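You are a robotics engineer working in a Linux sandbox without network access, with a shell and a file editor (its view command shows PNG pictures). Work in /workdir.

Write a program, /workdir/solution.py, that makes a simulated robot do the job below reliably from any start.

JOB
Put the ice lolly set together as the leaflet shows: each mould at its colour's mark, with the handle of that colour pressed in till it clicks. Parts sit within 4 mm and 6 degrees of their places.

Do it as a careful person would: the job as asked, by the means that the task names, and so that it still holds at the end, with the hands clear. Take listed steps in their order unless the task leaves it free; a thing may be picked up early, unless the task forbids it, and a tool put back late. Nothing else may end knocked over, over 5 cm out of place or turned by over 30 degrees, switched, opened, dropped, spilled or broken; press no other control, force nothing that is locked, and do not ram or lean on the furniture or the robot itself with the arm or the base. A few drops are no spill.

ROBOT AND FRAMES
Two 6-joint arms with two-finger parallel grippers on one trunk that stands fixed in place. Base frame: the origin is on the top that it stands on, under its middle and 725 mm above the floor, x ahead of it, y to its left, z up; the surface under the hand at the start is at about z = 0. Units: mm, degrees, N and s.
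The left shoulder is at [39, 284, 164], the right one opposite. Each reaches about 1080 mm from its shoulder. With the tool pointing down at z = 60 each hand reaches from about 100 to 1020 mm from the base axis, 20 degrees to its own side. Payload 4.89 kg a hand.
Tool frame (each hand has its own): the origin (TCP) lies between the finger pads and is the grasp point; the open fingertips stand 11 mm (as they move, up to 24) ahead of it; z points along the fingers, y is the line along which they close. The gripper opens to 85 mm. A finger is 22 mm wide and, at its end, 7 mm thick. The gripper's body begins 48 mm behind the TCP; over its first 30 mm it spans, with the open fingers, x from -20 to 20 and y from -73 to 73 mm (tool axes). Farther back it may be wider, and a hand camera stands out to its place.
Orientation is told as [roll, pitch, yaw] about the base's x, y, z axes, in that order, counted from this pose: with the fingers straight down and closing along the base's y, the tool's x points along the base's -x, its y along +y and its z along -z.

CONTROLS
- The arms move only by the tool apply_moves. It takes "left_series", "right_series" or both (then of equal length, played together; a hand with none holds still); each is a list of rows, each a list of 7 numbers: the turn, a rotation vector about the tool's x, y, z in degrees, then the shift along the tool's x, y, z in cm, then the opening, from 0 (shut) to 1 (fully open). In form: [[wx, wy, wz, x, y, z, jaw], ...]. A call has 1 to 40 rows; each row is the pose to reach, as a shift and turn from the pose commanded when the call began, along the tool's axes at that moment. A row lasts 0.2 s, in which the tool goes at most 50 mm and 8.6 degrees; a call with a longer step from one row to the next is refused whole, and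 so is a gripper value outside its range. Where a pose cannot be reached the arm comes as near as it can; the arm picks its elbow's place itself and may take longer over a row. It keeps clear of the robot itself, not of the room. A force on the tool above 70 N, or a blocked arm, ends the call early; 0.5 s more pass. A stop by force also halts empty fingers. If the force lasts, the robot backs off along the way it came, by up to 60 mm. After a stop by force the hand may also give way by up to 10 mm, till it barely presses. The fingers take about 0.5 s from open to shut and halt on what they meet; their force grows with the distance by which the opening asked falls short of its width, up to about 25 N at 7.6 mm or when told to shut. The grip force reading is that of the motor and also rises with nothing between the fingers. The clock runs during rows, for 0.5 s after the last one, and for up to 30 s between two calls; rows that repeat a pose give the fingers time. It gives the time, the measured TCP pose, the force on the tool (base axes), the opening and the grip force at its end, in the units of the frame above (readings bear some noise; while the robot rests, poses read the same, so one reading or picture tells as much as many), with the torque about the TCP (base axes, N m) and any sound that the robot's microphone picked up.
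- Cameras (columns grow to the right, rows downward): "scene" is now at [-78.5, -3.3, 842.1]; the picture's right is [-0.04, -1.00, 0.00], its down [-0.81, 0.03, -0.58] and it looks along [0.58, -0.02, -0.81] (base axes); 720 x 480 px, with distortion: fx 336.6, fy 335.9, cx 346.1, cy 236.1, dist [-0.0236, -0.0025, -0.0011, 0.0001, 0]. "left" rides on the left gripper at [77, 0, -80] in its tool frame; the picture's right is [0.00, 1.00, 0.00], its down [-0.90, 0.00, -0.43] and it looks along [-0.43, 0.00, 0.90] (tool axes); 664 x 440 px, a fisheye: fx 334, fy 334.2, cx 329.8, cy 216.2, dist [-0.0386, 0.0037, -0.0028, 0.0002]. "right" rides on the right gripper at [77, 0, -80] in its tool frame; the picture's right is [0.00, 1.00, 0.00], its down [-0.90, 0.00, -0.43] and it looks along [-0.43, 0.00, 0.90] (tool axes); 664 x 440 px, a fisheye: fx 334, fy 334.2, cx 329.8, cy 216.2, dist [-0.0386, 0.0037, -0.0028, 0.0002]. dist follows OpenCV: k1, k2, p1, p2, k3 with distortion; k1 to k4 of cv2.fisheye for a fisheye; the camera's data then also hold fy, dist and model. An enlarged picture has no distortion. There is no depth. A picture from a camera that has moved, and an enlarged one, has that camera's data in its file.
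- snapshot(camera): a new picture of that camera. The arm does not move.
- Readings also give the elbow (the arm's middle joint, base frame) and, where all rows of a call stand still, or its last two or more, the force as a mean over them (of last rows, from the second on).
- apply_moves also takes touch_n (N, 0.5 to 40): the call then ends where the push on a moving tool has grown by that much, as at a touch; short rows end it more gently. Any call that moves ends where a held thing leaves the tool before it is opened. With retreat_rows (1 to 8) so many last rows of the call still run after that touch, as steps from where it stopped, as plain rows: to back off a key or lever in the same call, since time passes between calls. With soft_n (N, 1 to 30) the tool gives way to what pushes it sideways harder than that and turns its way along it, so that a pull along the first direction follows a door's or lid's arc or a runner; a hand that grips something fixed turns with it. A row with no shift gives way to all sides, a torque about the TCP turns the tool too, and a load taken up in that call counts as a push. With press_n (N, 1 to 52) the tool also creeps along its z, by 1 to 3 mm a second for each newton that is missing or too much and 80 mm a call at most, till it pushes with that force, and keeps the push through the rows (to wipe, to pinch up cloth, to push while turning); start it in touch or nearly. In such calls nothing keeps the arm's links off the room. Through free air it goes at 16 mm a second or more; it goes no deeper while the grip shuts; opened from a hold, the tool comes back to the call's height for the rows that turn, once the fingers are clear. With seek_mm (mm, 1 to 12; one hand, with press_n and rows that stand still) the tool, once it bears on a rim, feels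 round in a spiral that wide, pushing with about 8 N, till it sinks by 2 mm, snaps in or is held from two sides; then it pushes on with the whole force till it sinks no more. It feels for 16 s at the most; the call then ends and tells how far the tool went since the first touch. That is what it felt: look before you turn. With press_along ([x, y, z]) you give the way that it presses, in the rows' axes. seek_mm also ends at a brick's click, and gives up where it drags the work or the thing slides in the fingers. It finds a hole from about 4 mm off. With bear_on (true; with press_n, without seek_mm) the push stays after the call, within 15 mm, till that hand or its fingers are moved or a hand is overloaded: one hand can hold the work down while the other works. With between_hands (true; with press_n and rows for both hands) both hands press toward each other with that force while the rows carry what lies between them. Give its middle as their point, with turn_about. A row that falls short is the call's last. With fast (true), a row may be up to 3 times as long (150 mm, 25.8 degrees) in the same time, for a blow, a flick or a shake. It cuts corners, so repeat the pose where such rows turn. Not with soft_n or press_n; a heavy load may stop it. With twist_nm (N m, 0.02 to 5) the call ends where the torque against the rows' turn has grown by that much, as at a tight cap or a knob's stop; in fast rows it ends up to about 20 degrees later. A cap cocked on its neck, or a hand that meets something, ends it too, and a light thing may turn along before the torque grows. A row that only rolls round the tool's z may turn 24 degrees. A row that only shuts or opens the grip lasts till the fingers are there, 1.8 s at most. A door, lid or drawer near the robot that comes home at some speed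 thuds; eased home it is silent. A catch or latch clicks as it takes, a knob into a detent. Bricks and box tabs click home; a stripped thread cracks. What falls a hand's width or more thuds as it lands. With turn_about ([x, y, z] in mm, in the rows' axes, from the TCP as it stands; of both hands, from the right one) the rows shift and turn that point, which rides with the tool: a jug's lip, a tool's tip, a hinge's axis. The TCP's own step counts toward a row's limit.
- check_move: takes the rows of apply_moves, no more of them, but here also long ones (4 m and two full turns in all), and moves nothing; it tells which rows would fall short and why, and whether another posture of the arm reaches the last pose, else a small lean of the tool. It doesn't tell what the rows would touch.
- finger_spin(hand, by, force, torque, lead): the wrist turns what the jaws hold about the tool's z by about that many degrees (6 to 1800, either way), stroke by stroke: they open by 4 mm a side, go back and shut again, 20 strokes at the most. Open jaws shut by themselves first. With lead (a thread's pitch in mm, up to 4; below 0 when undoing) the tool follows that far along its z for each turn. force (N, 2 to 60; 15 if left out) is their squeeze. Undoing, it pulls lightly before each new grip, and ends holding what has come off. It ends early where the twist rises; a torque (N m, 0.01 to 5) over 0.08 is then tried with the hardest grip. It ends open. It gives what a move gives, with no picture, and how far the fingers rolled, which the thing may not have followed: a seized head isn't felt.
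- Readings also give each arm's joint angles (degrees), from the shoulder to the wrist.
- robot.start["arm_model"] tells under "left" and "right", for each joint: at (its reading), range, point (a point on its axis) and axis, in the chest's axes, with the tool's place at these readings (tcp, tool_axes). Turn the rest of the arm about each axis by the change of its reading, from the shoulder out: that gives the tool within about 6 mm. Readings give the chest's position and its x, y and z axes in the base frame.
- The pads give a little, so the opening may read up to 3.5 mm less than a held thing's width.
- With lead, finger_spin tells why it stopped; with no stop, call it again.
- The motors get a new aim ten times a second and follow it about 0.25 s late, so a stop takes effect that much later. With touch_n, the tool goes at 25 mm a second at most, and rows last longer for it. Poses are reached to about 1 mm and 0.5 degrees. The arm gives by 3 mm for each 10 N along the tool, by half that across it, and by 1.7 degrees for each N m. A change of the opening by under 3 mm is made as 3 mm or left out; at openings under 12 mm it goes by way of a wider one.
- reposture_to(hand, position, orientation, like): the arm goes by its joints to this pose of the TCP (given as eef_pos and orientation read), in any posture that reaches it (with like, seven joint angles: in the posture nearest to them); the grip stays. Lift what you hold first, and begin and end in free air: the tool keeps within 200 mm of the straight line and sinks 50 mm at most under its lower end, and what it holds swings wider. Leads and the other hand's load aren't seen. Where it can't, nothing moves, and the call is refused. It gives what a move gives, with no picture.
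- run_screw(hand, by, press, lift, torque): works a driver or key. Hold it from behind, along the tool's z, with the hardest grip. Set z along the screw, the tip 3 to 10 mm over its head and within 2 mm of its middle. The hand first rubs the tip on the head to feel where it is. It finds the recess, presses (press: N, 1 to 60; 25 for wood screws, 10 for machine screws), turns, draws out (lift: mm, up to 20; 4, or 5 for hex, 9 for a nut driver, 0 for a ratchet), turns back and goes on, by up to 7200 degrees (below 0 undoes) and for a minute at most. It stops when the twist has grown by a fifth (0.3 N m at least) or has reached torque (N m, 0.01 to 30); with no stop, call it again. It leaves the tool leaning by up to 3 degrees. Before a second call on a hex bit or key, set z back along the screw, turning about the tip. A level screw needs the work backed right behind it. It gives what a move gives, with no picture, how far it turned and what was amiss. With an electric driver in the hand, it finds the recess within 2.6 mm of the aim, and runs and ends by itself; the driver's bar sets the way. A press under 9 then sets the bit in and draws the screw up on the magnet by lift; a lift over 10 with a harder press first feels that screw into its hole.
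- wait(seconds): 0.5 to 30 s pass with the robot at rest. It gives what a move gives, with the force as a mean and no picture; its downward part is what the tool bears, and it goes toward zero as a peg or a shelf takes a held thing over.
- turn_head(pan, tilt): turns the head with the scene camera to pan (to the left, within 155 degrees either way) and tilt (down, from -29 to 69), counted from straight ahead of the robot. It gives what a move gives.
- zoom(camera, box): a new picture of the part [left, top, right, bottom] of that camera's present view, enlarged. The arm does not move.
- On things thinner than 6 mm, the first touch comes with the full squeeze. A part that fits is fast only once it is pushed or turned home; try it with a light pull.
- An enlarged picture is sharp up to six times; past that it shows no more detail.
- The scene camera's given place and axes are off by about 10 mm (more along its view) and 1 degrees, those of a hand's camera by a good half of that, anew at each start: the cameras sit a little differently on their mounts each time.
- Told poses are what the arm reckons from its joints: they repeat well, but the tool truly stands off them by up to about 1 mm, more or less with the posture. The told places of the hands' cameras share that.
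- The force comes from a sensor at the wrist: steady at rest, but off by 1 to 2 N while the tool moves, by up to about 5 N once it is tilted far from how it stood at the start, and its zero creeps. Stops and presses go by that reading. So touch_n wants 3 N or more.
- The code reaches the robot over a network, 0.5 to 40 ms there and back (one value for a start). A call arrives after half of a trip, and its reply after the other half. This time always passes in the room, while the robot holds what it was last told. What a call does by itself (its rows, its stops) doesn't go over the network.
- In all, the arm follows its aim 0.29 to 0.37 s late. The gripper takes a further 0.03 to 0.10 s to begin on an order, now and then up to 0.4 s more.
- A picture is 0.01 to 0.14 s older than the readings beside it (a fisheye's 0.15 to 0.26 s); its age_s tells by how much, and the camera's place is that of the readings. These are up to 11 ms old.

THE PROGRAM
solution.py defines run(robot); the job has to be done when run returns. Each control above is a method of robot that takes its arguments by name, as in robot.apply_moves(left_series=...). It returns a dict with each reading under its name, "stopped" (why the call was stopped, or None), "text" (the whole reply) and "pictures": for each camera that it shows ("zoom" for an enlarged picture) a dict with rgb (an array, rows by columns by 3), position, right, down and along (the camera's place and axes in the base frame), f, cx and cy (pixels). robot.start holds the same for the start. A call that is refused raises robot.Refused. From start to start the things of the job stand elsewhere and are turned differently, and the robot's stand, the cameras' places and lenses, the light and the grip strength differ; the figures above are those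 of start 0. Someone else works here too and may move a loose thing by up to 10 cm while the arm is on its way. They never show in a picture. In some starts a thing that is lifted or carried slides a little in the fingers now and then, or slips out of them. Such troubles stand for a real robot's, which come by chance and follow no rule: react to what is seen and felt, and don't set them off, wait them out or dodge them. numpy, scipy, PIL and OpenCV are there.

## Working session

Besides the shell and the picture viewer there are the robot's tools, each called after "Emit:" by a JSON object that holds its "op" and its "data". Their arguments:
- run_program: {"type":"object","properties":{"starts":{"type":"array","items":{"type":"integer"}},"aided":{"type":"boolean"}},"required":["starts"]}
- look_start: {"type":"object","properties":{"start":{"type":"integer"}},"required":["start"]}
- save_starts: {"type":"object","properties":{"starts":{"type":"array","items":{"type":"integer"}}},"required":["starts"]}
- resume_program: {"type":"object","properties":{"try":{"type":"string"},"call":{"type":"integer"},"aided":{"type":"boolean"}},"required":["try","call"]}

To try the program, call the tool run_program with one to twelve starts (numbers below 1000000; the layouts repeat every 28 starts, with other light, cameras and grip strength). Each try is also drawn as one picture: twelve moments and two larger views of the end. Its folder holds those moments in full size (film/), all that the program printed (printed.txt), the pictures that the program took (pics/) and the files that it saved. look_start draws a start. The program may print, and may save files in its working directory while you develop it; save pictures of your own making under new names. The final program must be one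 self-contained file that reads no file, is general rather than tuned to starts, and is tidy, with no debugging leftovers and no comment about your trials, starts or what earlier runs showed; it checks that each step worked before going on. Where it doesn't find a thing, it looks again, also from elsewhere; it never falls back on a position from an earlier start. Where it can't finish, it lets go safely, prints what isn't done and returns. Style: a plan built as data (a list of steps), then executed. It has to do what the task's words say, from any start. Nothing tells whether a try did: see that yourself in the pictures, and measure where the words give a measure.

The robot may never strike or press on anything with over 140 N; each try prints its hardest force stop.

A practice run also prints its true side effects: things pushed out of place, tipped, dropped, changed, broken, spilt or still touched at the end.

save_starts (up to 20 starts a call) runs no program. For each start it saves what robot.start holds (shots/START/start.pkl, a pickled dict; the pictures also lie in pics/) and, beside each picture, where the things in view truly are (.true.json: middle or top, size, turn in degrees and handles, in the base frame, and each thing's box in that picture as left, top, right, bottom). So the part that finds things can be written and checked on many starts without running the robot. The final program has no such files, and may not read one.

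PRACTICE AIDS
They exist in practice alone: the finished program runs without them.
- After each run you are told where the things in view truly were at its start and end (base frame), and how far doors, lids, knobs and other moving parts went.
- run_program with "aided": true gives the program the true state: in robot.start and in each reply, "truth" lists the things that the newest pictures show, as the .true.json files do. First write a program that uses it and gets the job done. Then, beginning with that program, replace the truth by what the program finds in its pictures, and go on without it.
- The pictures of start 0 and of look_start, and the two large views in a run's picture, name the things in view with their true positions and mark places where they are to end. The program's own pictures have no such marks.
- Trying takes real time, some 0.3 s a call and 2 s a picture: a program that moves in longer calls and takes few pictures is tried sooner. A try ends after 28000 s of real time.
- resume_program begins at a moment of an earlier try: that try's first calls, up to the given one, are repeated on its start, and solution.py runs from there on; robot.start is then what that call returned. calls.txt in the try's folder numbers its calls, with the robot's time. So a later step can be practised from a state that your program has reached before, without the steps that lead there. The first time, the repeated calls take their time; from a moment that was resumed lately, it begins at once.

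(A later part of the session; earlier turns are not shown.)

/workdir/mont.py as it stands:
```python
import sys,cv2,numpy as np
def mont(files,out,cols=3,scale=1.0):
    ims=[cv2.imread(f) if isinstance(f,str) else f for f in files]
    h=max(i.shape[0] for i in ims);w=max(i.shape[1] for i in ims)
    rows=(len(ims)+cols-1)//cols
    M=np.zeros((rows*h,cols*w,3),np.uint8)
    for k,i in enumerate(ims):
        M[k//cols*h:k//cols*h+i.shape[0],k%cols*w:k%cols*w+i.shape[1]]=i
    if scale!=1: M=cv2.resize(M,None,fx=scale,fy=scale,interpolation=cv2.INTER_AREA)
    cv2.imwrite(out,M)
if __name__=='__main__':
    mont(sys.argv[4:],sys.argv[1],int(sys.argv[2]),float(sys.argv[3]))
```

View /workdir/m.png

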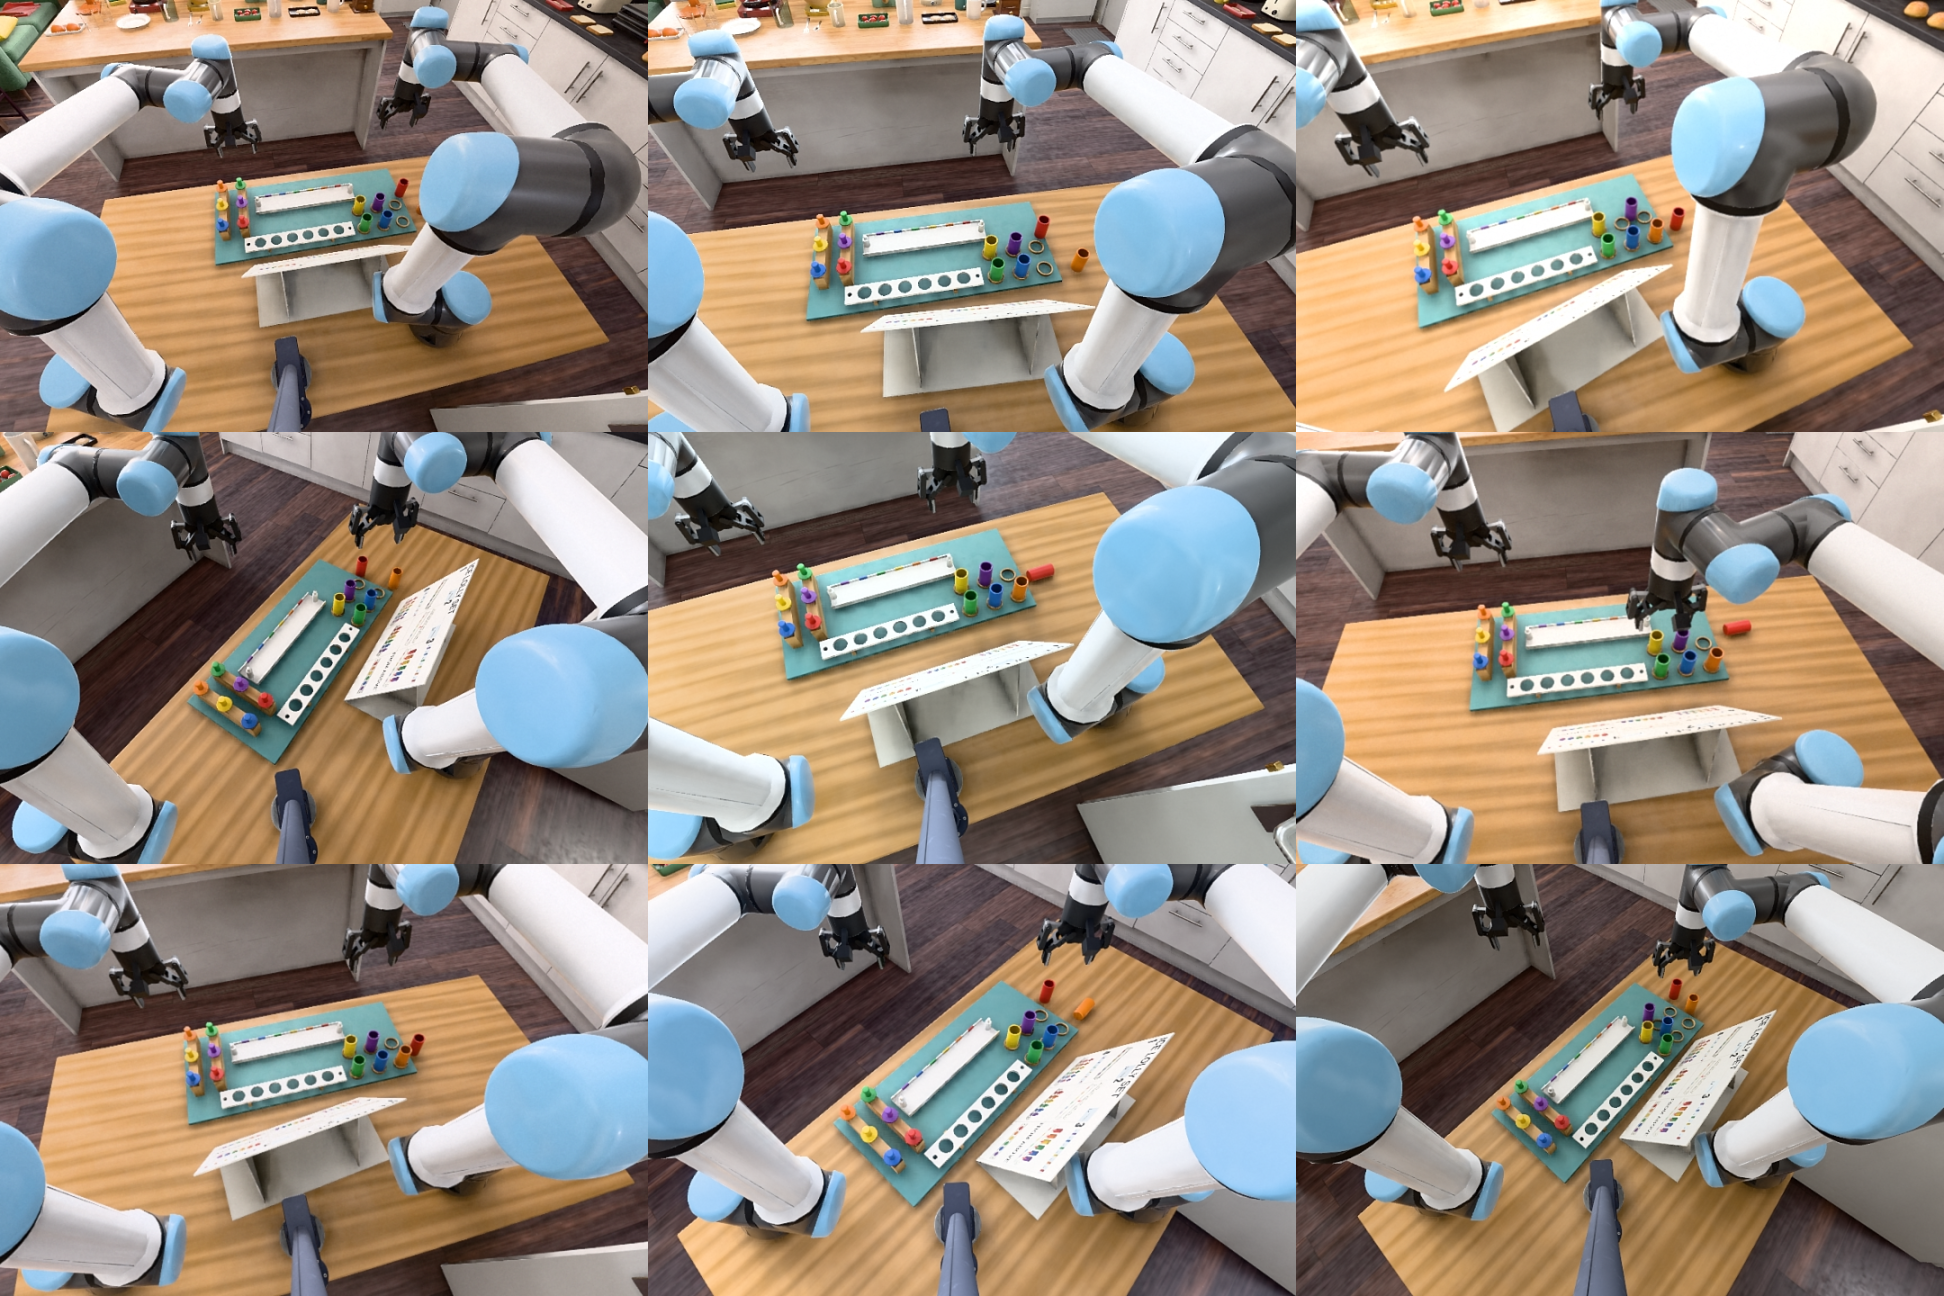

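View /workdir/m2.png

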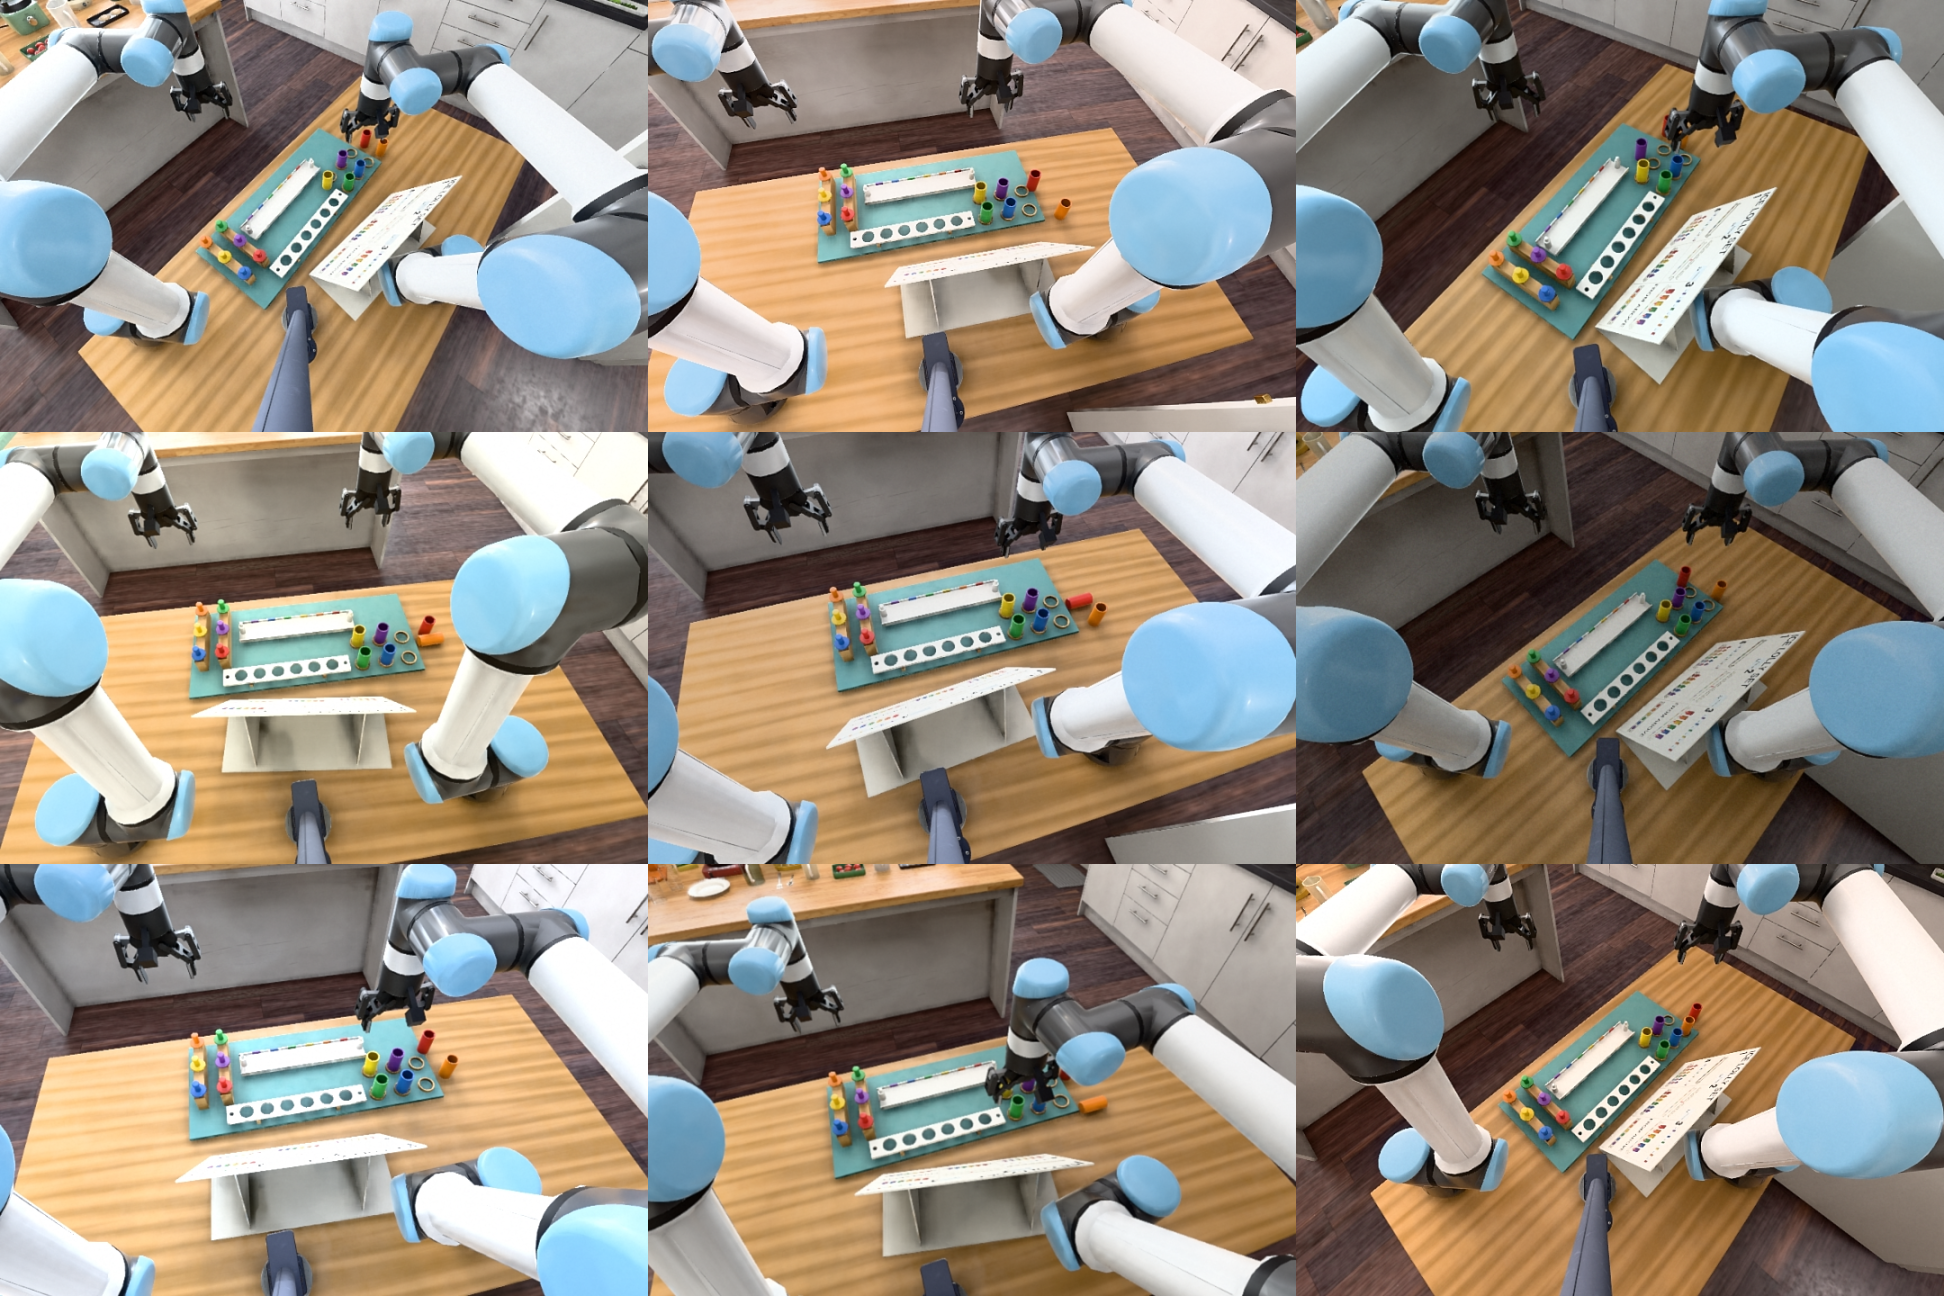

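```bash
cd /workdir; cat > base.py <<'E'
import numpy as np, cv2, pickle
from scipy.spatial.transform import Rotation as Rot
DOWN=np.diag([-1.,1.,-1.])
def ori(r,p,y): return Rot.from_euler('xyz',[r,p,y],degrees=True).as_matrix()@DOWN
class Arm:
    def __init__(s,robot,side):
        s.robot=robot; s.side=side; s.take(robot.start); s.sync(); s.jaw=min(1,s.width/85)
    def take(s,r):
        s.r=r; s.pos=np.array(r[s.side+'_eef_pos']); s.rot=ori(*r[s.side+'_orientation']); s.force=np.array(r[s.side+'_force']); s.width=r[s.side+'_width']
    def sync(s): s.p=s.pos.copy(); s.R=s.rot.copy()
    def rows(s,p,R,jaw,step=45,turn=8):
        rv=Rot.from_matrix(s.R.T@R).as_rotvec(degrees=True); d=s.R.T@(p-s.p)
        n=int(max(1,np.ceil(np.linalg.norm(d)/step),np.ceil(np.linalg.norm(rv)/turn)))
        return [[*map(float,rv*k/n),*map(float,d*k/n/10),float(jaw)] for k in range(1,n+1)]
    def go(s,p=None,R=None,jaw=None,step=45,hold=1,**kw):
        p=s.p if p is None else np.array(p,float); R=s.R if R is None else R
        if jaw is not None: s.jaw=jaw/85
        rows=s.rows(p,R,s.jaw,step); rows+=[rows[-1]]*hold
        r=s.robot.apply_moves(**{s.side+'_series':rows},**kw); s.take(r)
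        if r['stopped'] or 'press_n' in kw or 'soft_n' in kw: s.sync()
        else: s.p,s.R=p,R
        print(s.side,'go',np.round(p,1),'->',s.pos,r[s.side+'_orientation'],'F',s.force,'T',r[s.side+'_wrist_torque'],'w',s.width,r[s.side+'_grip_force'],r['stopped'],'t',r['time_s'],[ (k,v) for k,v in r.items() if 'sound' in k])
        return r
E
cat base.py > solution.py; cat >> solution.py <<'E'
def run(robot):
    L=Arm(robot,'left'); R=Arm(robot,'right')
    robot.zoom(camera='scene',box=[225,190,365,290])
    robot.zoom(camera='scene',box=[355,190,495,290])
    r=R.go([470,-35,250],ori(0,85,0))
    print(r['text'],r.keys(),r['pictures'].keys())
    robot.zoom(camera='right',box=[130,60,530,330])
    R.go([560,-35,200],ori(0,0,0))
    robot.snapshot(camera='right')
    R.go([560,-180,120],ori(0,0,0))
    robot.snapshot(camera='right')
    R.go([440,-130,130],ori(0,-35,0))
    robot.snapshot(camera='right')
    R.go([440,-300,250],ori(0,0,0))
    L.go([530,100,160],ori(0,0,90))
    robot.snapshot(camera='left')
    L.go([530,100,160],ori(0,-35,90))
    r=robot.snapshot(camera='left')
    print(r['text'],r.keys())
E
```

```text
(no output)
```

Emit:
{"op": "run_program", "data": {"starts": [0], "aided": true}}

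```text
start 0: the program ran to its end; ended at 17 s after 15 calls; force stops 0; side effects: none; picture: runs/003_start0/film.png
truly, at the start (base frame, mm): lolly frame middle [390.0, 10.0, 30.0], turned 90.0 degrees; red lolly mould middle [514.0, -368.0, 48.0], turned -30.0 degrees; orange lolly mould middle [367.0, -383.0, 48.0], turned 2.0 degrees; yellow lolly mould middle [465.0, -210.0, 48.0], turned 90.0 degrees; green lolly mould middle [390.0, -210.0, 48.0], turned 90.0 degrees; blue lolly mould middle [390.0, -280.0, 48.0], turned 90.0 degrees; purple lolly mould middle [514.0, -302.0, 48.0], turned 13.0 degrees; red lolly handle middle [450.0, 185.0, 64.0], turned 90.0 degrees; orange lolly handle middle [610.0, 250.0, 64.0], turned 90.0 degrees; yellow lolly handle middle [530.0, 250.0, 64.0], turned 90.0 degrees; green lolly handle middle [610.0, 185.0, 64.0], turned 90.0 degrees; blue lolly handle middle [450.0, 250.0, 64.0], turned 90.0 degrees; purple lolly handle middle [530.0, 185.0, 64.0], turned 90.0 degrees; lolly board middle [500.0, -50.0, 33.0], turned 90.0 degrees; lolly stand middle [550.0, -35.0, 39.0], turned 90.0 degrees; lolly leaflet middle [183.0, -34.0, 133.0], turned 93.0 degrees
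truly, at the end (base frame, mm): lolly frame middle [390.0, 10.0, 30.0], turned 90.0 degrees; red lolly mould middle [514.0, -368.0, 48.0], turned -30.0 degrees; orange lolly mould middle [367.0, -383.0, 48.0], turned 2.0 degrees; yellow lolly mould middle [465.0, -210.0, 48.0], turned 90.0 degrees; green lolly mould middle [390.0, -210.0, 48.0], turned 90.0 degrees; blue lolly mould middle [390.0, -280.0, 48.0], turned 90.0 degrees; purple lolly mould middle [514.0, -302.0, 48.0], turned 13.0 degrees; red lolly handle middle [450.0, 185.0, 64.0], turned 90.0 degrees; orange lolly handle middle [610.0, 250.0, 64.0], turned 90.0 degrees; yellow lolly handle middle [530.0, 250.0, 64.0], turned 90.0 degrees; green lolly handle middle [610.0, 185.0, 64.0], turned 90.0 degrees; blue lolly handle middle [450.0, 250.0, 64.0], turned 90.0 degrees; purple lolly handle middle [530.0, 185.0, 64.0], turned 90.0 degrees; lolly board middle [500.0, -50.0, 33.0], turned 90.0 degrees; lolly stand middle [550.0, -35.0, 39.0], turned 90.0 degrees; lolly leaflet middle [199.0, -26.0, 133.0], turned 97.0 degrees
eft_eef_pos: [518.5, 214.8, 274.5]
left_orientation: [0.0, -0.1, 0.0]
left_force: [0.0, 0.1, -0.2]
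left_wrist_torque: [-0.03, 0.0, 0.0]
left_width: 85.2
left_grip_force: 0.1
left_joint angles: [8.7, -0.2, 0.0, 100.9, 100.8, 90.0, 8.6]
left_elbow: [58.1, 413.2, 588.8]
right_eef_pos: [470.2, -58.8, 256.8]
right_orientation: [-1.1, 75.7, -0.6]
right_force: [1.7, -1.1, 0.5]
right_wrist_torque: [0.07, -0.12, -0.18]
right_width: 85.2
right_grip_force: 0.1
right_joint angles: [18.9, 47.3, 0.0, 48.6, 20.8, 72.1, 4.9]
right_elbow: [353.0, -311.9, 453.1]
right joints allow a turn about the tool's z of: [170.0, -180.0]
the right upper arm leant on something, up to 71 N
chest position: [0.1, -0.0, 164.0]
chest axes: [[1.0, 0.0001, 0.0003], [-0.0001, 1.0, -0.0003], [-0.0003, 0.0003, 1.0]]
head pan, tilt: [-2.3, 54.3]
hardest press of base, trunk or arm so far: 68 N
stops so far: 1
stopped in row 12 (right hand): the arm was blocked (upper arm on something outside); the commanded pose is now the measured one dict_keys(['stopped', 'text', 'time_s', 'left_eef_pos', 'left_orientation', 'left_force', 'left_wrist_torque', 'left_width', 'left_grip_force', 'left_joint angles', 'left_elbow', 'right_eef_pos', 'right_orientation', 'right_force', 'right_wrist_torque', 'right_width', 'right_grip_force', 'right_joint angles', 'right_elbow', "right joints allow a turn about the tool's z of", 'the right upper arm leant on something, up to 71 N', 'chest position', 'chest axes', 'head pan, tilt', 'hardest press of base, trunk or arm so far', 'stops so far', 'stopped in row 12 (right hand)', 'truth', 'pictures']) dict_keys([])
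right go [560. -35. 200.] -> [560.2 -35.4 199.4] [0.1, -0.1, -0.1] F [ 0.9 -0.4  0.6] T [0.08, 0.09, 0.0] w 85.2 0.1 None t 5.9 []
right go [ 560. -180.  120.] -> [ 559.7 -180.5  119.6] [0.1, -0.1, 0.0] F [ 0.2 -0.5  0.8] T [0.1, 0.01, 0.02] w 85.2 0.0 None t 7.6 []
right go [ 440. -130.  130.] -> [ 439.5 -130.6  130. ] [0.2, -34.9, -0.1] F [ 1.3 -0.8  1. ] T [0.13, 0.25, 0.08] w 85.2 0.0 None t 9.5 []
right go [ 440. -300.  250.] -> [ 439.6 -300.2  250.2] [0.1, 0.0, -0.1] F [0.1 0.  0.3] T [0.01, 0.01, 0.01] w 85.2 0.0 None t 11.4 []
left go [530. 100. 160.] -> [530.2  99.9 160.1] [0.2, -0.2, 90.1] F [-0.3  0.4 -0.2] T [-0.07, -0.03, 0.0] w 85.2 0.1 None t 14.6 []
left go [530. 100. 160.] -> [530.1  99.6 160.2] [0.2, -35.0, 89.7] F [-0.6  1.8 -0.5] T [-0.16, -0.04, -0.04] w 85.2 0.1 None t 16.5 []
taken dict_keys(['stopped', 'text', 'taken', 'truth', 'pictures'])
```

```bash
cd /workdir/runs/003_start0; ls . pics film; cat calls.txt | cut -c1-200; head -5 printed.txt | cut -c1-400
```

```text
.:
calls.txt
film
film.png
pics
printed.txt
solution.py

film:
00_0s.png
01_0s.png
02_6s.png
03_6s.png
04_6s.png
05_11s.png
06_11s.png
07_17s.png
08_17s.png
09_17s.png
10_17s.png
11_17s.png

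pics:
000_left.json
000_left.png
000_right.json
000_right.png
000_scene.json
000_scene.png
001_zoom.json
001_zoom.png
002_zoom.json
002_zoom.png
004_zoom.json
004_zoom.png
007_right.json
007_right.png
009_right.json
009_right.png
011_right.json
011_right.png
015_left.json
015_left.png
018_left.json
018_left.png
1 0.1 s zoom
2 0.1 s zoom
3 3.0 s apply_moves
4 3.0 s zoom
5 5.9 s apply_moves
6 5.9 s snapshot
7 7.6 s apply_moves
8 7.6 s snapshot
9 9.5 s apply_moves
10 9.5 s snapshot
11 11.4 s apply_moves
12 14.6 s apply_moves
13 14.7 s snapshot
14 16.5 s apply_moves
15 16.6 s snapshot
right go [470. -35. 250.] -> [470.2 -58.8 256.8] [-1.1, 75.7, -0.6] F [ 1.7 -1.1  0.5] T [0.07, -0.12, -0.18] w 85.2 0.1 stopped in row 12 (right hand): the arm was blocked (upper arm on something outside); the commanded pose is now the measured one t 3.0 []
time_s: 3.0
left_eef_pos: [518.5, 214.8, 274.5]
left_orientation: [0.0, -0.1, 0.0]
left_force: [0.0, 0.1, -0.2]
```

View /workdir/runs/003_start0/film.png

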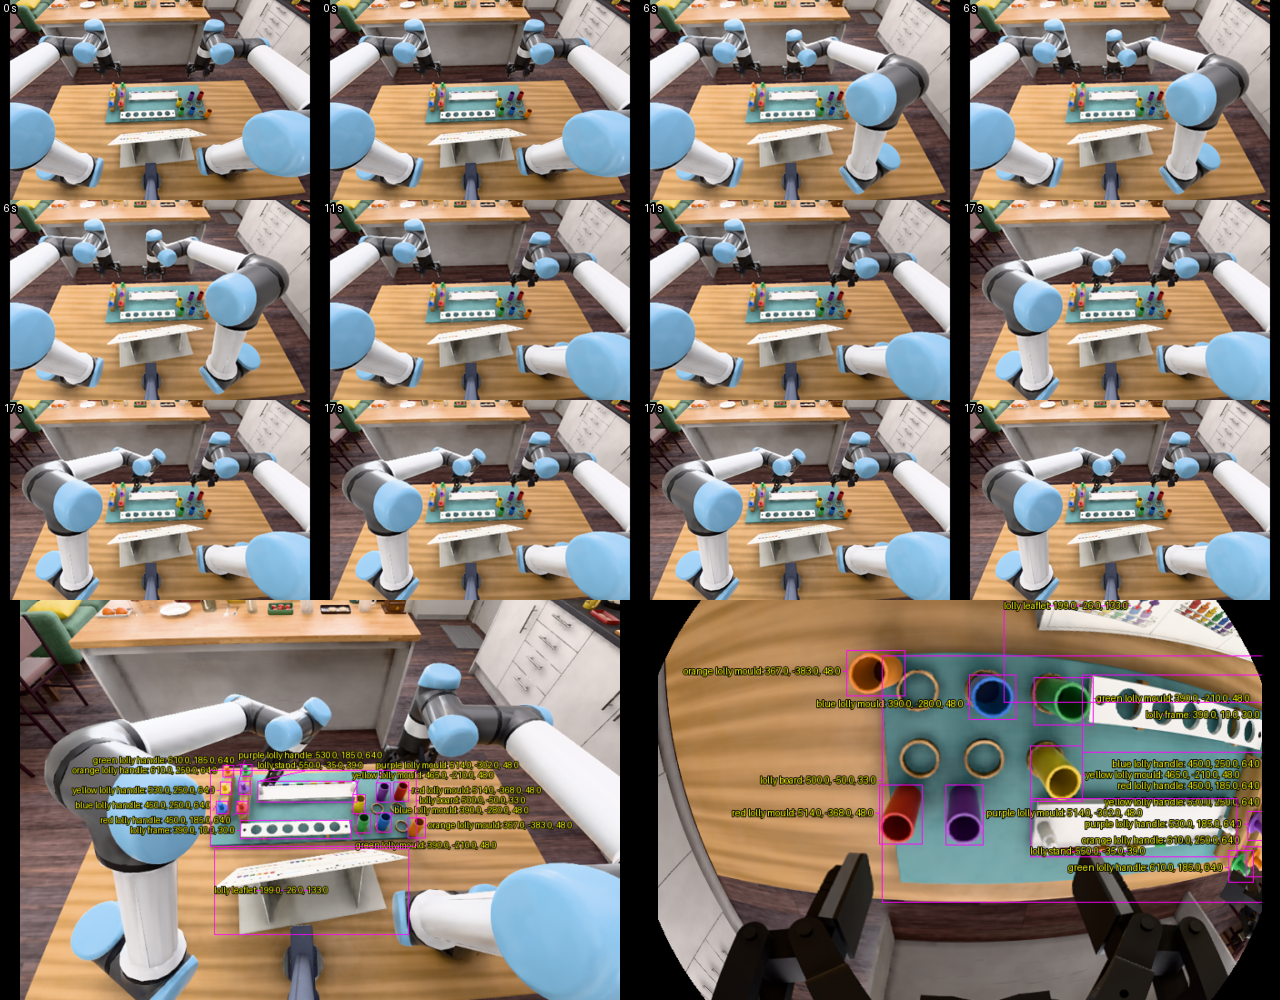

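```bash
cd /workdir; P=runs/003_start0/pics; python3 -c "
import cv2
i=cv2.imread('$P/004_zoom.png'); print(i.shape); cv2.imwrite('leaf.png',cv2.resize(i[::-1,::-1],None,fx=2,fy=2,interpolation=cv2.INTER_CUBIC))"; cat $P/004_zoom.json; python3 mont.py m.png 3 1 $P/{001_zoom,002_zoom,007_right,009_right,011_right,015_left,018_left}.png
```

```text
(664, 664, 3)
{"position": [530.1, -57.5, 350.8], "right": [-0.0071, 1.0, -0.0031], "down": [0.6402, 0.0022, -0.7681], "along": [-0.7681, -0.0075, -0.6402], "f": 428.2, "cx": 331.4, "cy": 371.9, "age_s": 0.18}
```

View /workdir/leaf.png

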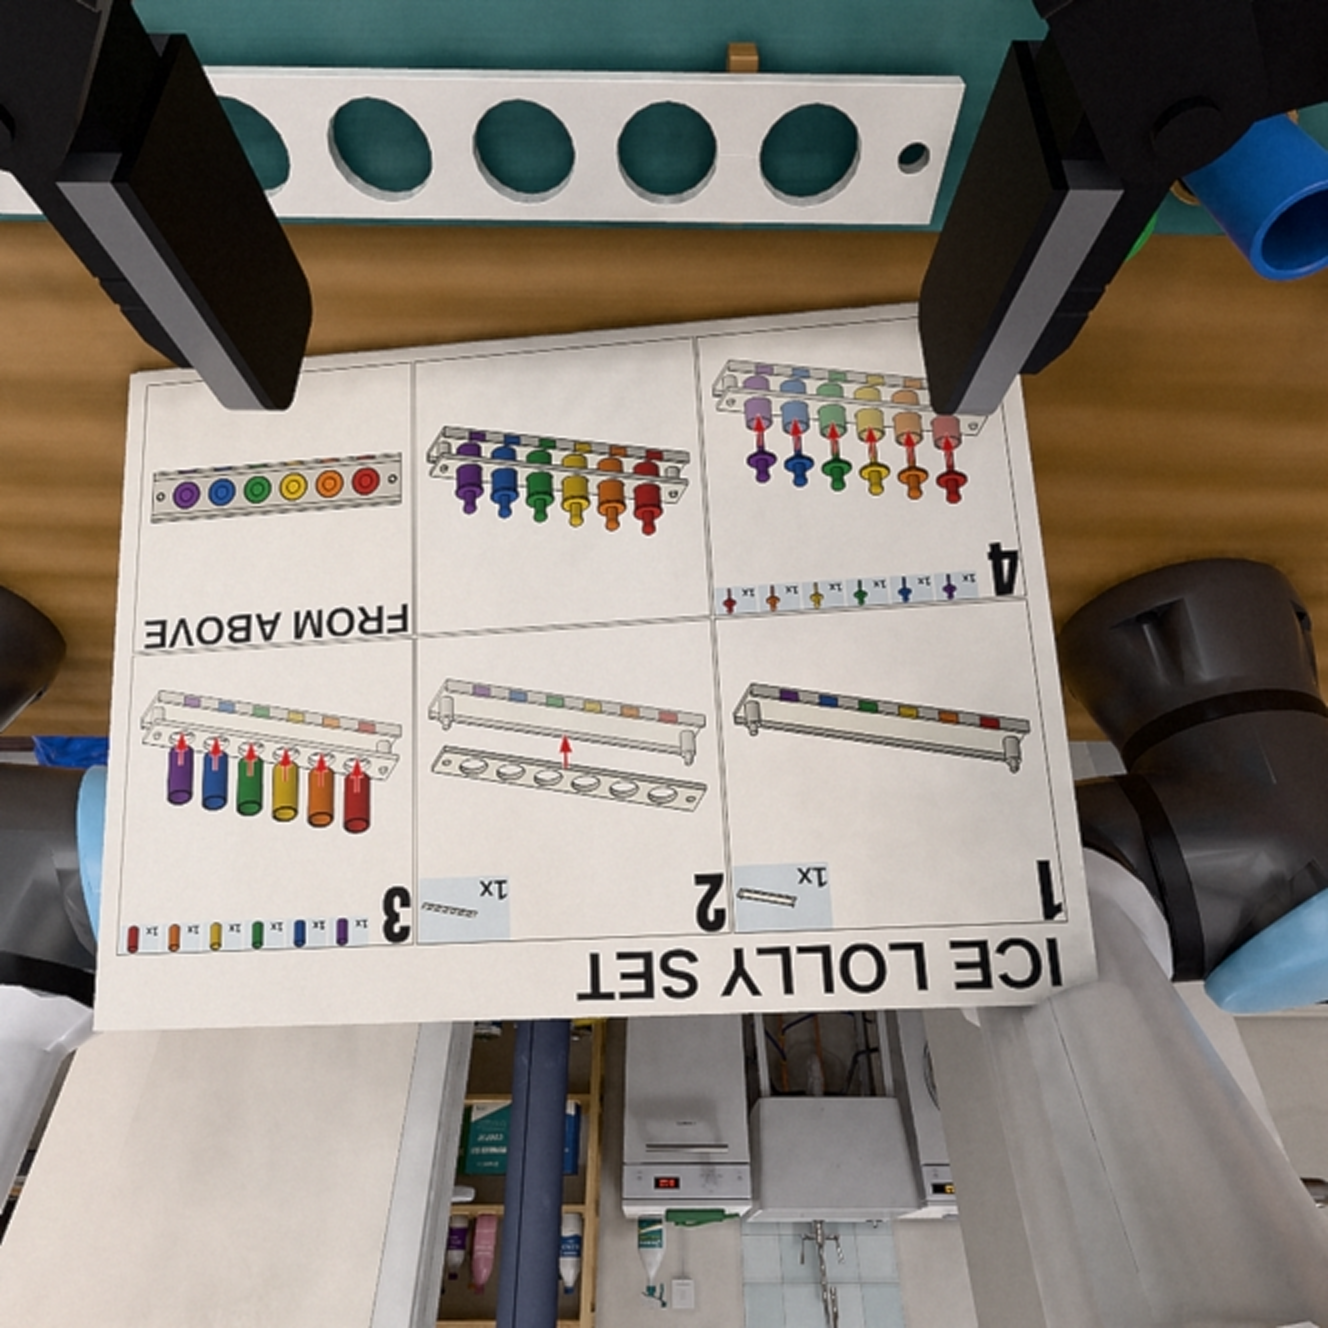

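View /workdir/m.png

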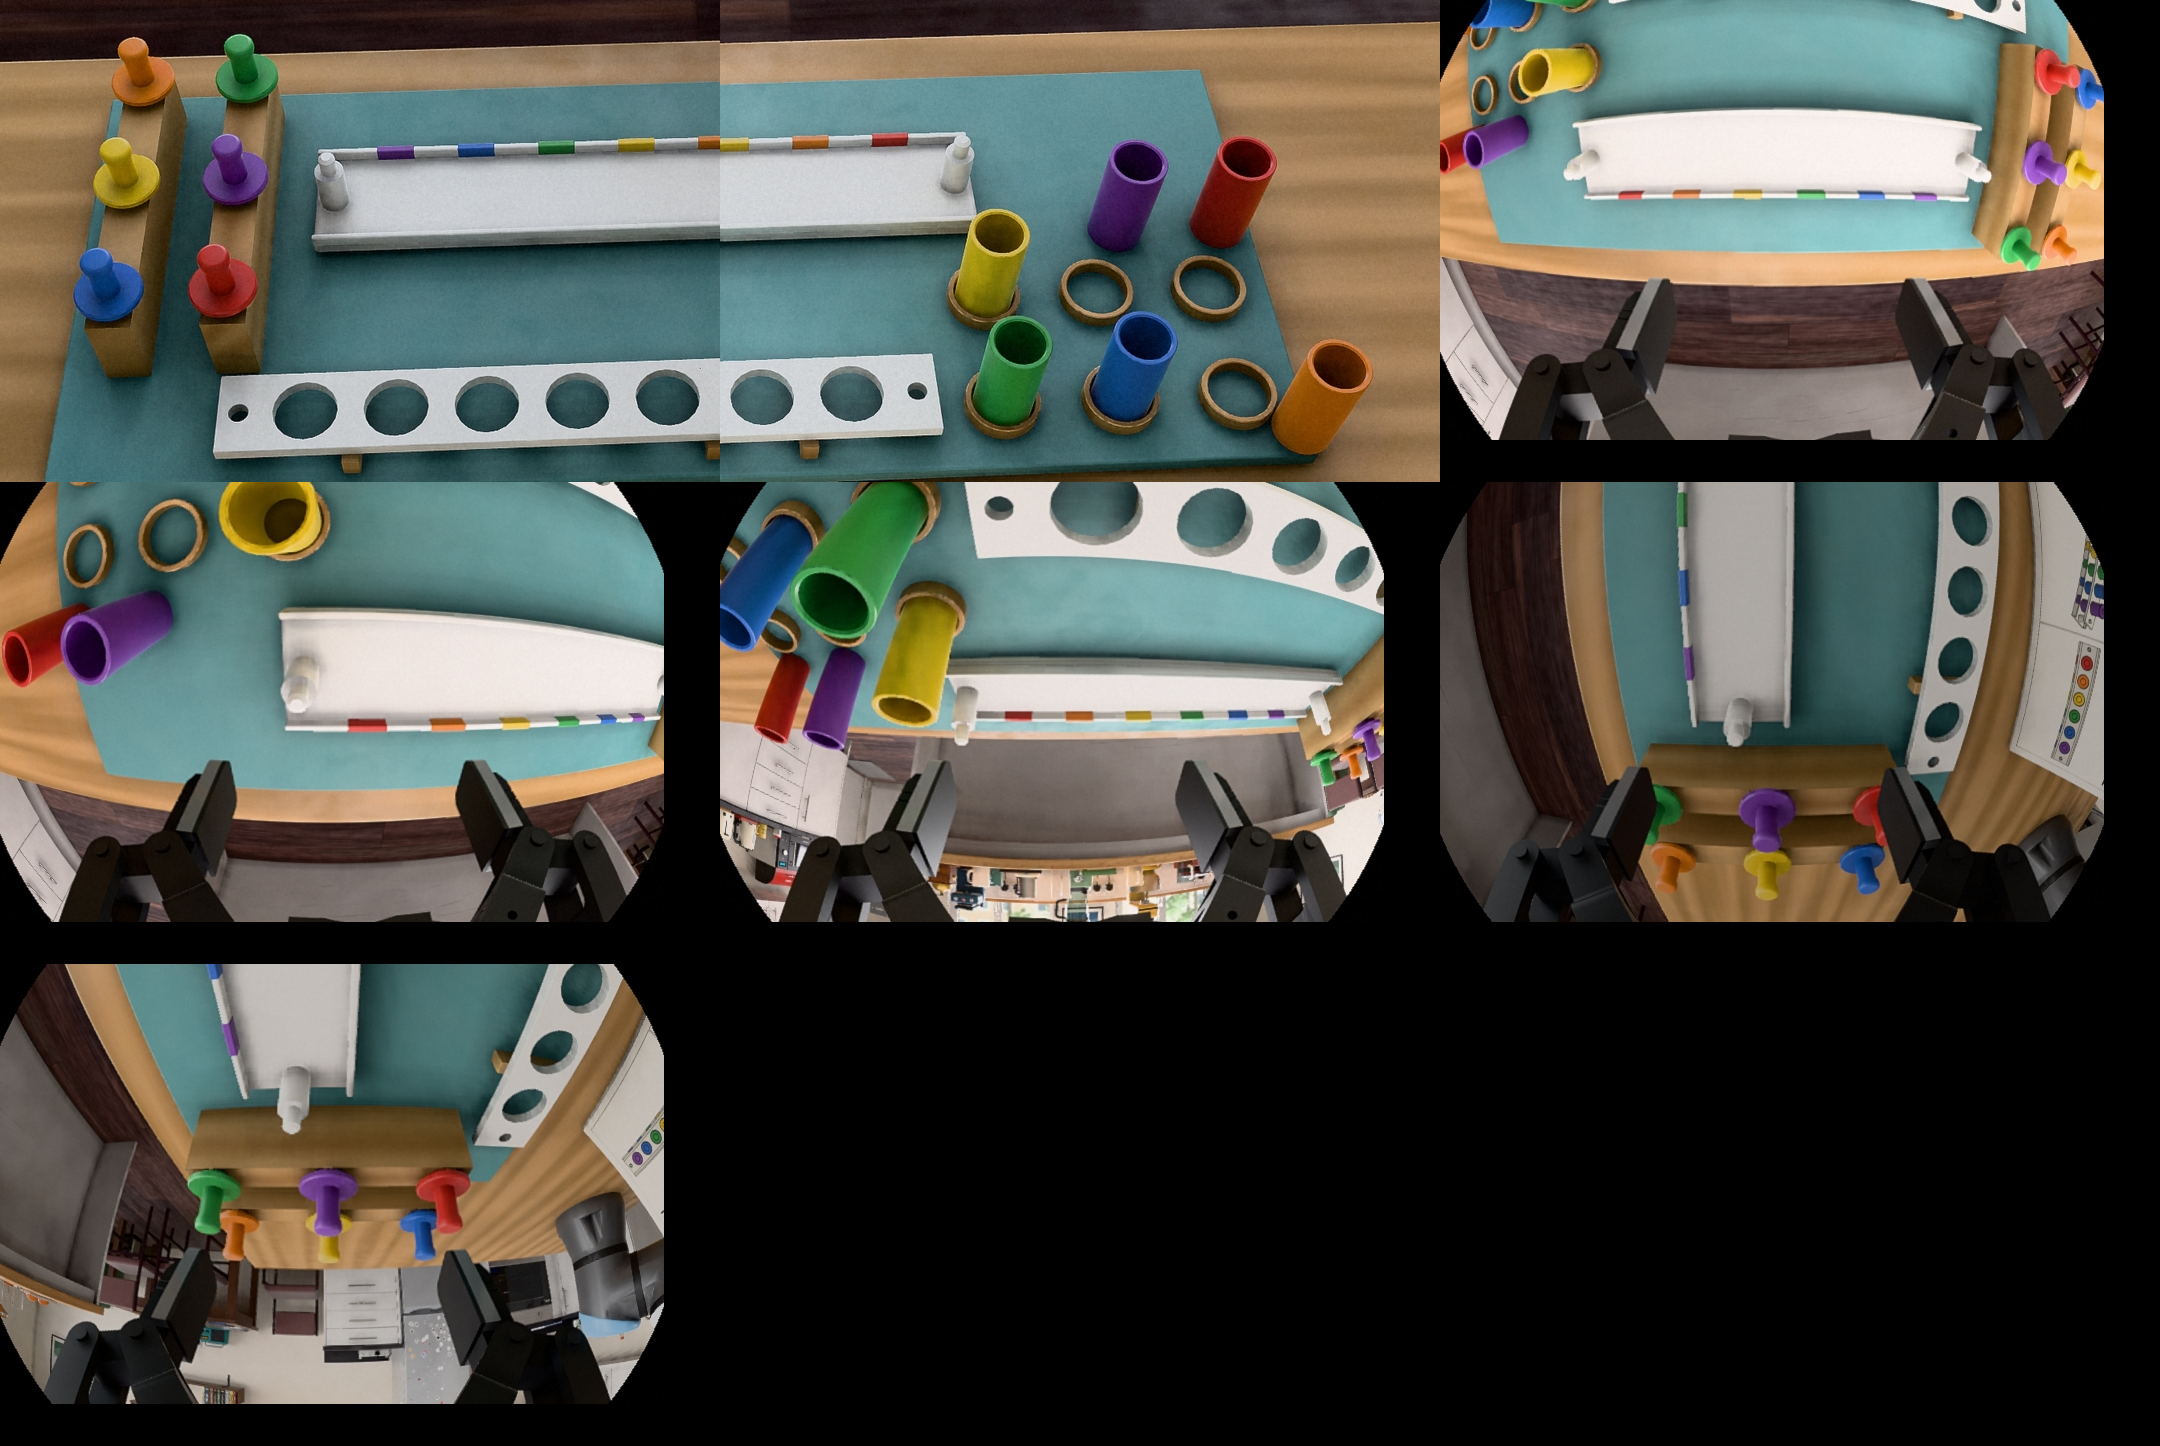

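```bash
cd /workdir; cat base.py > solution.py; cat >> solution.py <<'E'
def run(robot):
    L=Arm(robot,'left'); R=Arm(robot,'right'); out=[]
    def z(a,box=None):
        r=robot.zoom(camera=a.side,box=box) if box else robot.snapshot(camera=a.side)
        out.append(dict(pic=list(r['pictures'].values())[0],side=a.side,pos=a.pos,rot=a.rot,truth=r.get('truth'),box=box))
    B=[112,0,552,290]
    R.go([440,10,200],ori(0,0,0)); z(R); z(R,[62,0,602,358])
    R.go([410,-80,120],ori(0,0,0)); z(R); z(R,B)
    R.go([410,90,130],ori(0,0,0)); z(R,B)
    R.go([390,10,170],ori(0,0,90)); z(R,B)
    R.go([390,10,170],ori(0,0,-60)); z(R,B)
    R.go([470,10,170],ori(0,20,0)); z(R,B)
    R.go([570,-35,200],ori(0,0,0)); z(R,[62,0,602,358])
    R.go([560,-170,125],ori(0,0,0)); z(R,B)
    R.go([560,100,135],ori(0,0,0)); z(R,B)
    R.go([550,70,100],ori(0,0,90)); z(R,[180,180,480,380])
    R.go([550,70,200],ori(0,0,0))
    R.go([514,-302,200],ori(0,0,0))
    L.go([450,185,150],ori(0,0,0),jaw=45); z(L,B)
    L.go([450,185,96],step=15); z(L)
    L.go(jaw=0,hold=3); z(L)
    L.go([450,185,200],step=15); z(L); z(L,[180,100,480,400])
    L.go([560,20,200]);
    R.go([560,-150,170],ori(0,-50,90)); z(R); z(R,[230,60,430,260])
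    pickle.dump(out,open('out.pkl','wb'))
E
```

```text
(no output)
```

Emit:
{"op": "run_program", "data": {"starts": [0], "aided": true}}

```text
start 0: the program ran to its end; ended at 44 s after 37 calls; force stops 0; side effects: lolly handle red is still touched; picture: runs/004_start0/film.png
truly, at the start (base frame, mm): lolly frame middle [390.0, 10.0, 30.0], turned 90.0 degrees; red lolly mould middle [514.0, -368.0, 48.0], turned -30.0 degrees; orange lolly mould middle [367.0, -383.0, 48.0], turned 2.0 degrees; yellow lolly mould middle [465.0, -210.0, 48.0], turned 90.0 degrees; green lolly mould middle [390.0, -210.0, 48.0], turned 90.0 degrees; blue lolly mould middle [390.0, -280.0, 48.0], turned 90.0 degrees; purple lolly mould middle [514.0, -302.0, 48.0], turned 13.0 degrees; red lolly handle middle [450.0, 185.0, 64.0], turned 90.0 degrees; orange lolly handle middle [610.0, 250.0, 64.0], turned 90.0 degrees; yellow lolly handle middle [530.0, 250.0, 64.0], turned 90.0 degrees; green lolly handle middle [610.0, 185.0, 64.0], turned 90.0 degrees; blue lolly handle middle [450.0, 250.0, 64.0], turned 90.0 degrees; purple lolly handle middle [530.0, 185.0, 64.0], turned 90.0 degrees; lolly board middle [500.0, -50.0, 33.0], turned 90.0 degrees; lolly stand middle [550.0, -35.0, 39.0], turned 90.0 degrees; lolly leaflet middle [183.0, -34.0, 133.0], turned 93.0 degrees
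truly, at the end (base frame, mm): lolly frame middle [390.0, 10.0, 30.0], turned 90.0 degrees; red lolly mould middle [514.0, -368.0, 48.0], turned -30.0 degrees; orange lolly mould middle [367.0, -383.0, 48.0], turned 2.0 degrees; yellow lolly mould middle [465.0, -210.0, 48.0], turned 90.0 degrees; green lolly mould middle [390.0, -210.0, 48.0], turned 90.0 degrees; blue lolly mould middle [390.0, -280.0, 48.0], turned 90.0 degrees; purple lolly mould middle [514.0, -302.0, 48.0], turned 13.0 degrees; red lolly handle middle [560.0, 20.0, 167.0], turned 90.0 degrees; orange lolly handle middle [610.0, 250.0, 64.0], turned 90.0 degrees; yellow lolly handle middle [530.0, 250.0, 64.0], turned 90.0 degrees; green lolly handle middle [610.0, 185.0, 64.0], turned 90.0 degrees; blue lolly handle middle [450.0, 250.0, 64.0], turned 90.0 degrees; purple lolly handle middle [530.0, 185.0, 64.0], turned 90.0 degrees; lolly stand middle [550.0, -35.0, 39.0], turned 90.0 degrees; lolly board middle [500.0, -50.0, 33.0], turned 90.0 degrees; lolly leaflet middle [183.0, -34.0, 133.0], turned 93.0 degrees
right go [440.  10. 200.] -> [439.1  10.3 199.7] [-0.1, 0.0, 0.0] F [ 0.3 -0.5  0.7] T [0.08, 0.03, 0.04] w 85.2 0.0 None t 2.3 []
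right go [410. -80. 120.] -> [409.9 -80.6 120. ] [0.1, 0.0, 0.0] F [-0.2  0.6  0.9] T [-0.05, -0.04, 0.01] w 85.2 0.2 None t 3.9 []
right go [410.  90. 130.] -> [409.5  90.8 129.9] [-0.1, 0.0, 0.0] F [0.6 0.2 0.8] T [0.01, 0.06, 0.01] w 85.2 0.1 None t 5.6 []
right go [390.  10. 170.] -> [390.6   9.8 170.6] [0.0, -0.3, 90.1] F [0.7 1.2 0.2] T [-0.14, 0.07, 0.02] w 85.2 0.0 None t 8.9 []
right go [390.  10. 170.] -> [390.2   9.9 170.2] [0.0, 0.0, -60.0] F [ 0.5 -0.3  0.6] T [0.08, 0.05, 0.01] w 85.2 0.1 None t 13.6 []
right go [470.  10. 170.] -> [470.   10.1 169.9] [0.0, 20.1, -0.1] F [-0.1  0.  -0.6] T [0.01, -0.04, 0.02] w 85.2 0.1 None t 16.1 []
right go [570. -35. 200.] -> [569.9 -35.  200.4] [-0.1, 0.1, -0.1] F [0.  0.7 0.1] T [-0.1, -0.01, 0.01] w 85.2 0.1 None t 17.6 []
right go [ 560. -170.  125.] -> [ 559.8 -169.6  124.8] [0.0, 0.0, -0.1] F [ 0.6 -0.1  0.9] T [0.06, 0.06, 0.01] w 85.2 0.0 None t 19.3 []
right go [560. 100. 135.] -> [559.8 100.3 134.7] [-0.1, 0.1, -0.1] F [ 0.2 -0.2  0.6] T [0.05, 0.03, -0.01] w 85.2 0.1 None t 21.6 []
right go [550.  70. 100.] -> [549.6  70.5  99.9] [0.1, 0.0, 89.9] F [0.2 0.  0.6] T [0.02, -0.01, 0.02] w 85.2 0.1 None t 24.9 []
right go [550.  70. 200.] -> [549.9  70.1 199.8] [0.2, -0.1, 0.1] F [0.  0.5 0.3] T [-0.05, -0.03, 0.0] w 85.2 0.0 None t 28.2 []
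right go [ 514. -302.  200.] -> [ 514.1 -302.6  200.3] [0.2, -0.2, 0.1] F [0.  0.  0.3] T [0.02, 0.01, -0.02] w 85.2 0.0 None t 30.9 []
left go [450. 185. 150.] -> [450.  185.1 150.2] [0.0, -0.1, -0.1] F [0.  0.2 0. ] T [-0.03, 0.0, -0.01] w 45.2 0.0 None t 32.6 []
left go [450. 185.  96.] -> [449.7 185.2  96. ] [0.0, -0.1, -0.1] F [0.1 0.1 0. ] T [-0.01, 0.01, 0.01] w 45.2 0.1 None t 34.3 []
left go [450. 185.  96.] -> [449.8 185.2  96.2] [0.0, -0.1, -0.1] F [ 0.  -0.3  0.7] T [0.05, 0.01, 0.01] w 38.7 25.5 None t 36.0 []
left go [450. 185. 200.] -> [449.9 185.2 200. ] [0.0, -0.1, -0.1] F [-0.1  0.3 -0.8] T [-0.03, -0.04, -0.03] w 38.7 24.8 None t 38.3 []
left go [560.  20. 200.] -> [559.8  19.7 199.5] [-0.1, -0.1, -0.1] F [ 0.   0.6 -0.7] T [-0.09, 0.0, -0.01] w 38.7 25.2 None t 40.2 []
right go [ 560. -150.  170.] -> [ 560.2 -149.7  170.7] [-0.1, -50.1, 90.2] F [-0.7 -3.  -1.4] T [0.45, -0.06, -0.1] w 85.2 0.0 None t 44.0 []
```

```bash
cd /workdir; ls runs/004_start0/pics/*.png | xargs -n1 basename | tr '\n' ' '; F=($(ls runs/004_start0/pics/*.png | tail -n +4)); python3 mont.py m.png 3 0.8 ${F[@]:1:1} ${F[@]:3:1} ${F[@]:8:2} ${F[@]:11:2} ${F[@]:16:3}
```

```text
000_left.png 000_right.png 000_scene.png 002_right.png 003_zoom.png 005_right.png 006_zoom.png 009_zoom.png 011_zoom.png 014_zoom.png 016_zoom.png 018_zoom.png 021_zoom.png 023_zoom.png 026_zoom.png 031_zoom.png 033_left.png 036_left.png 038_left.png 039_zoom.png 043_right.png 044_zoom.png 
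```

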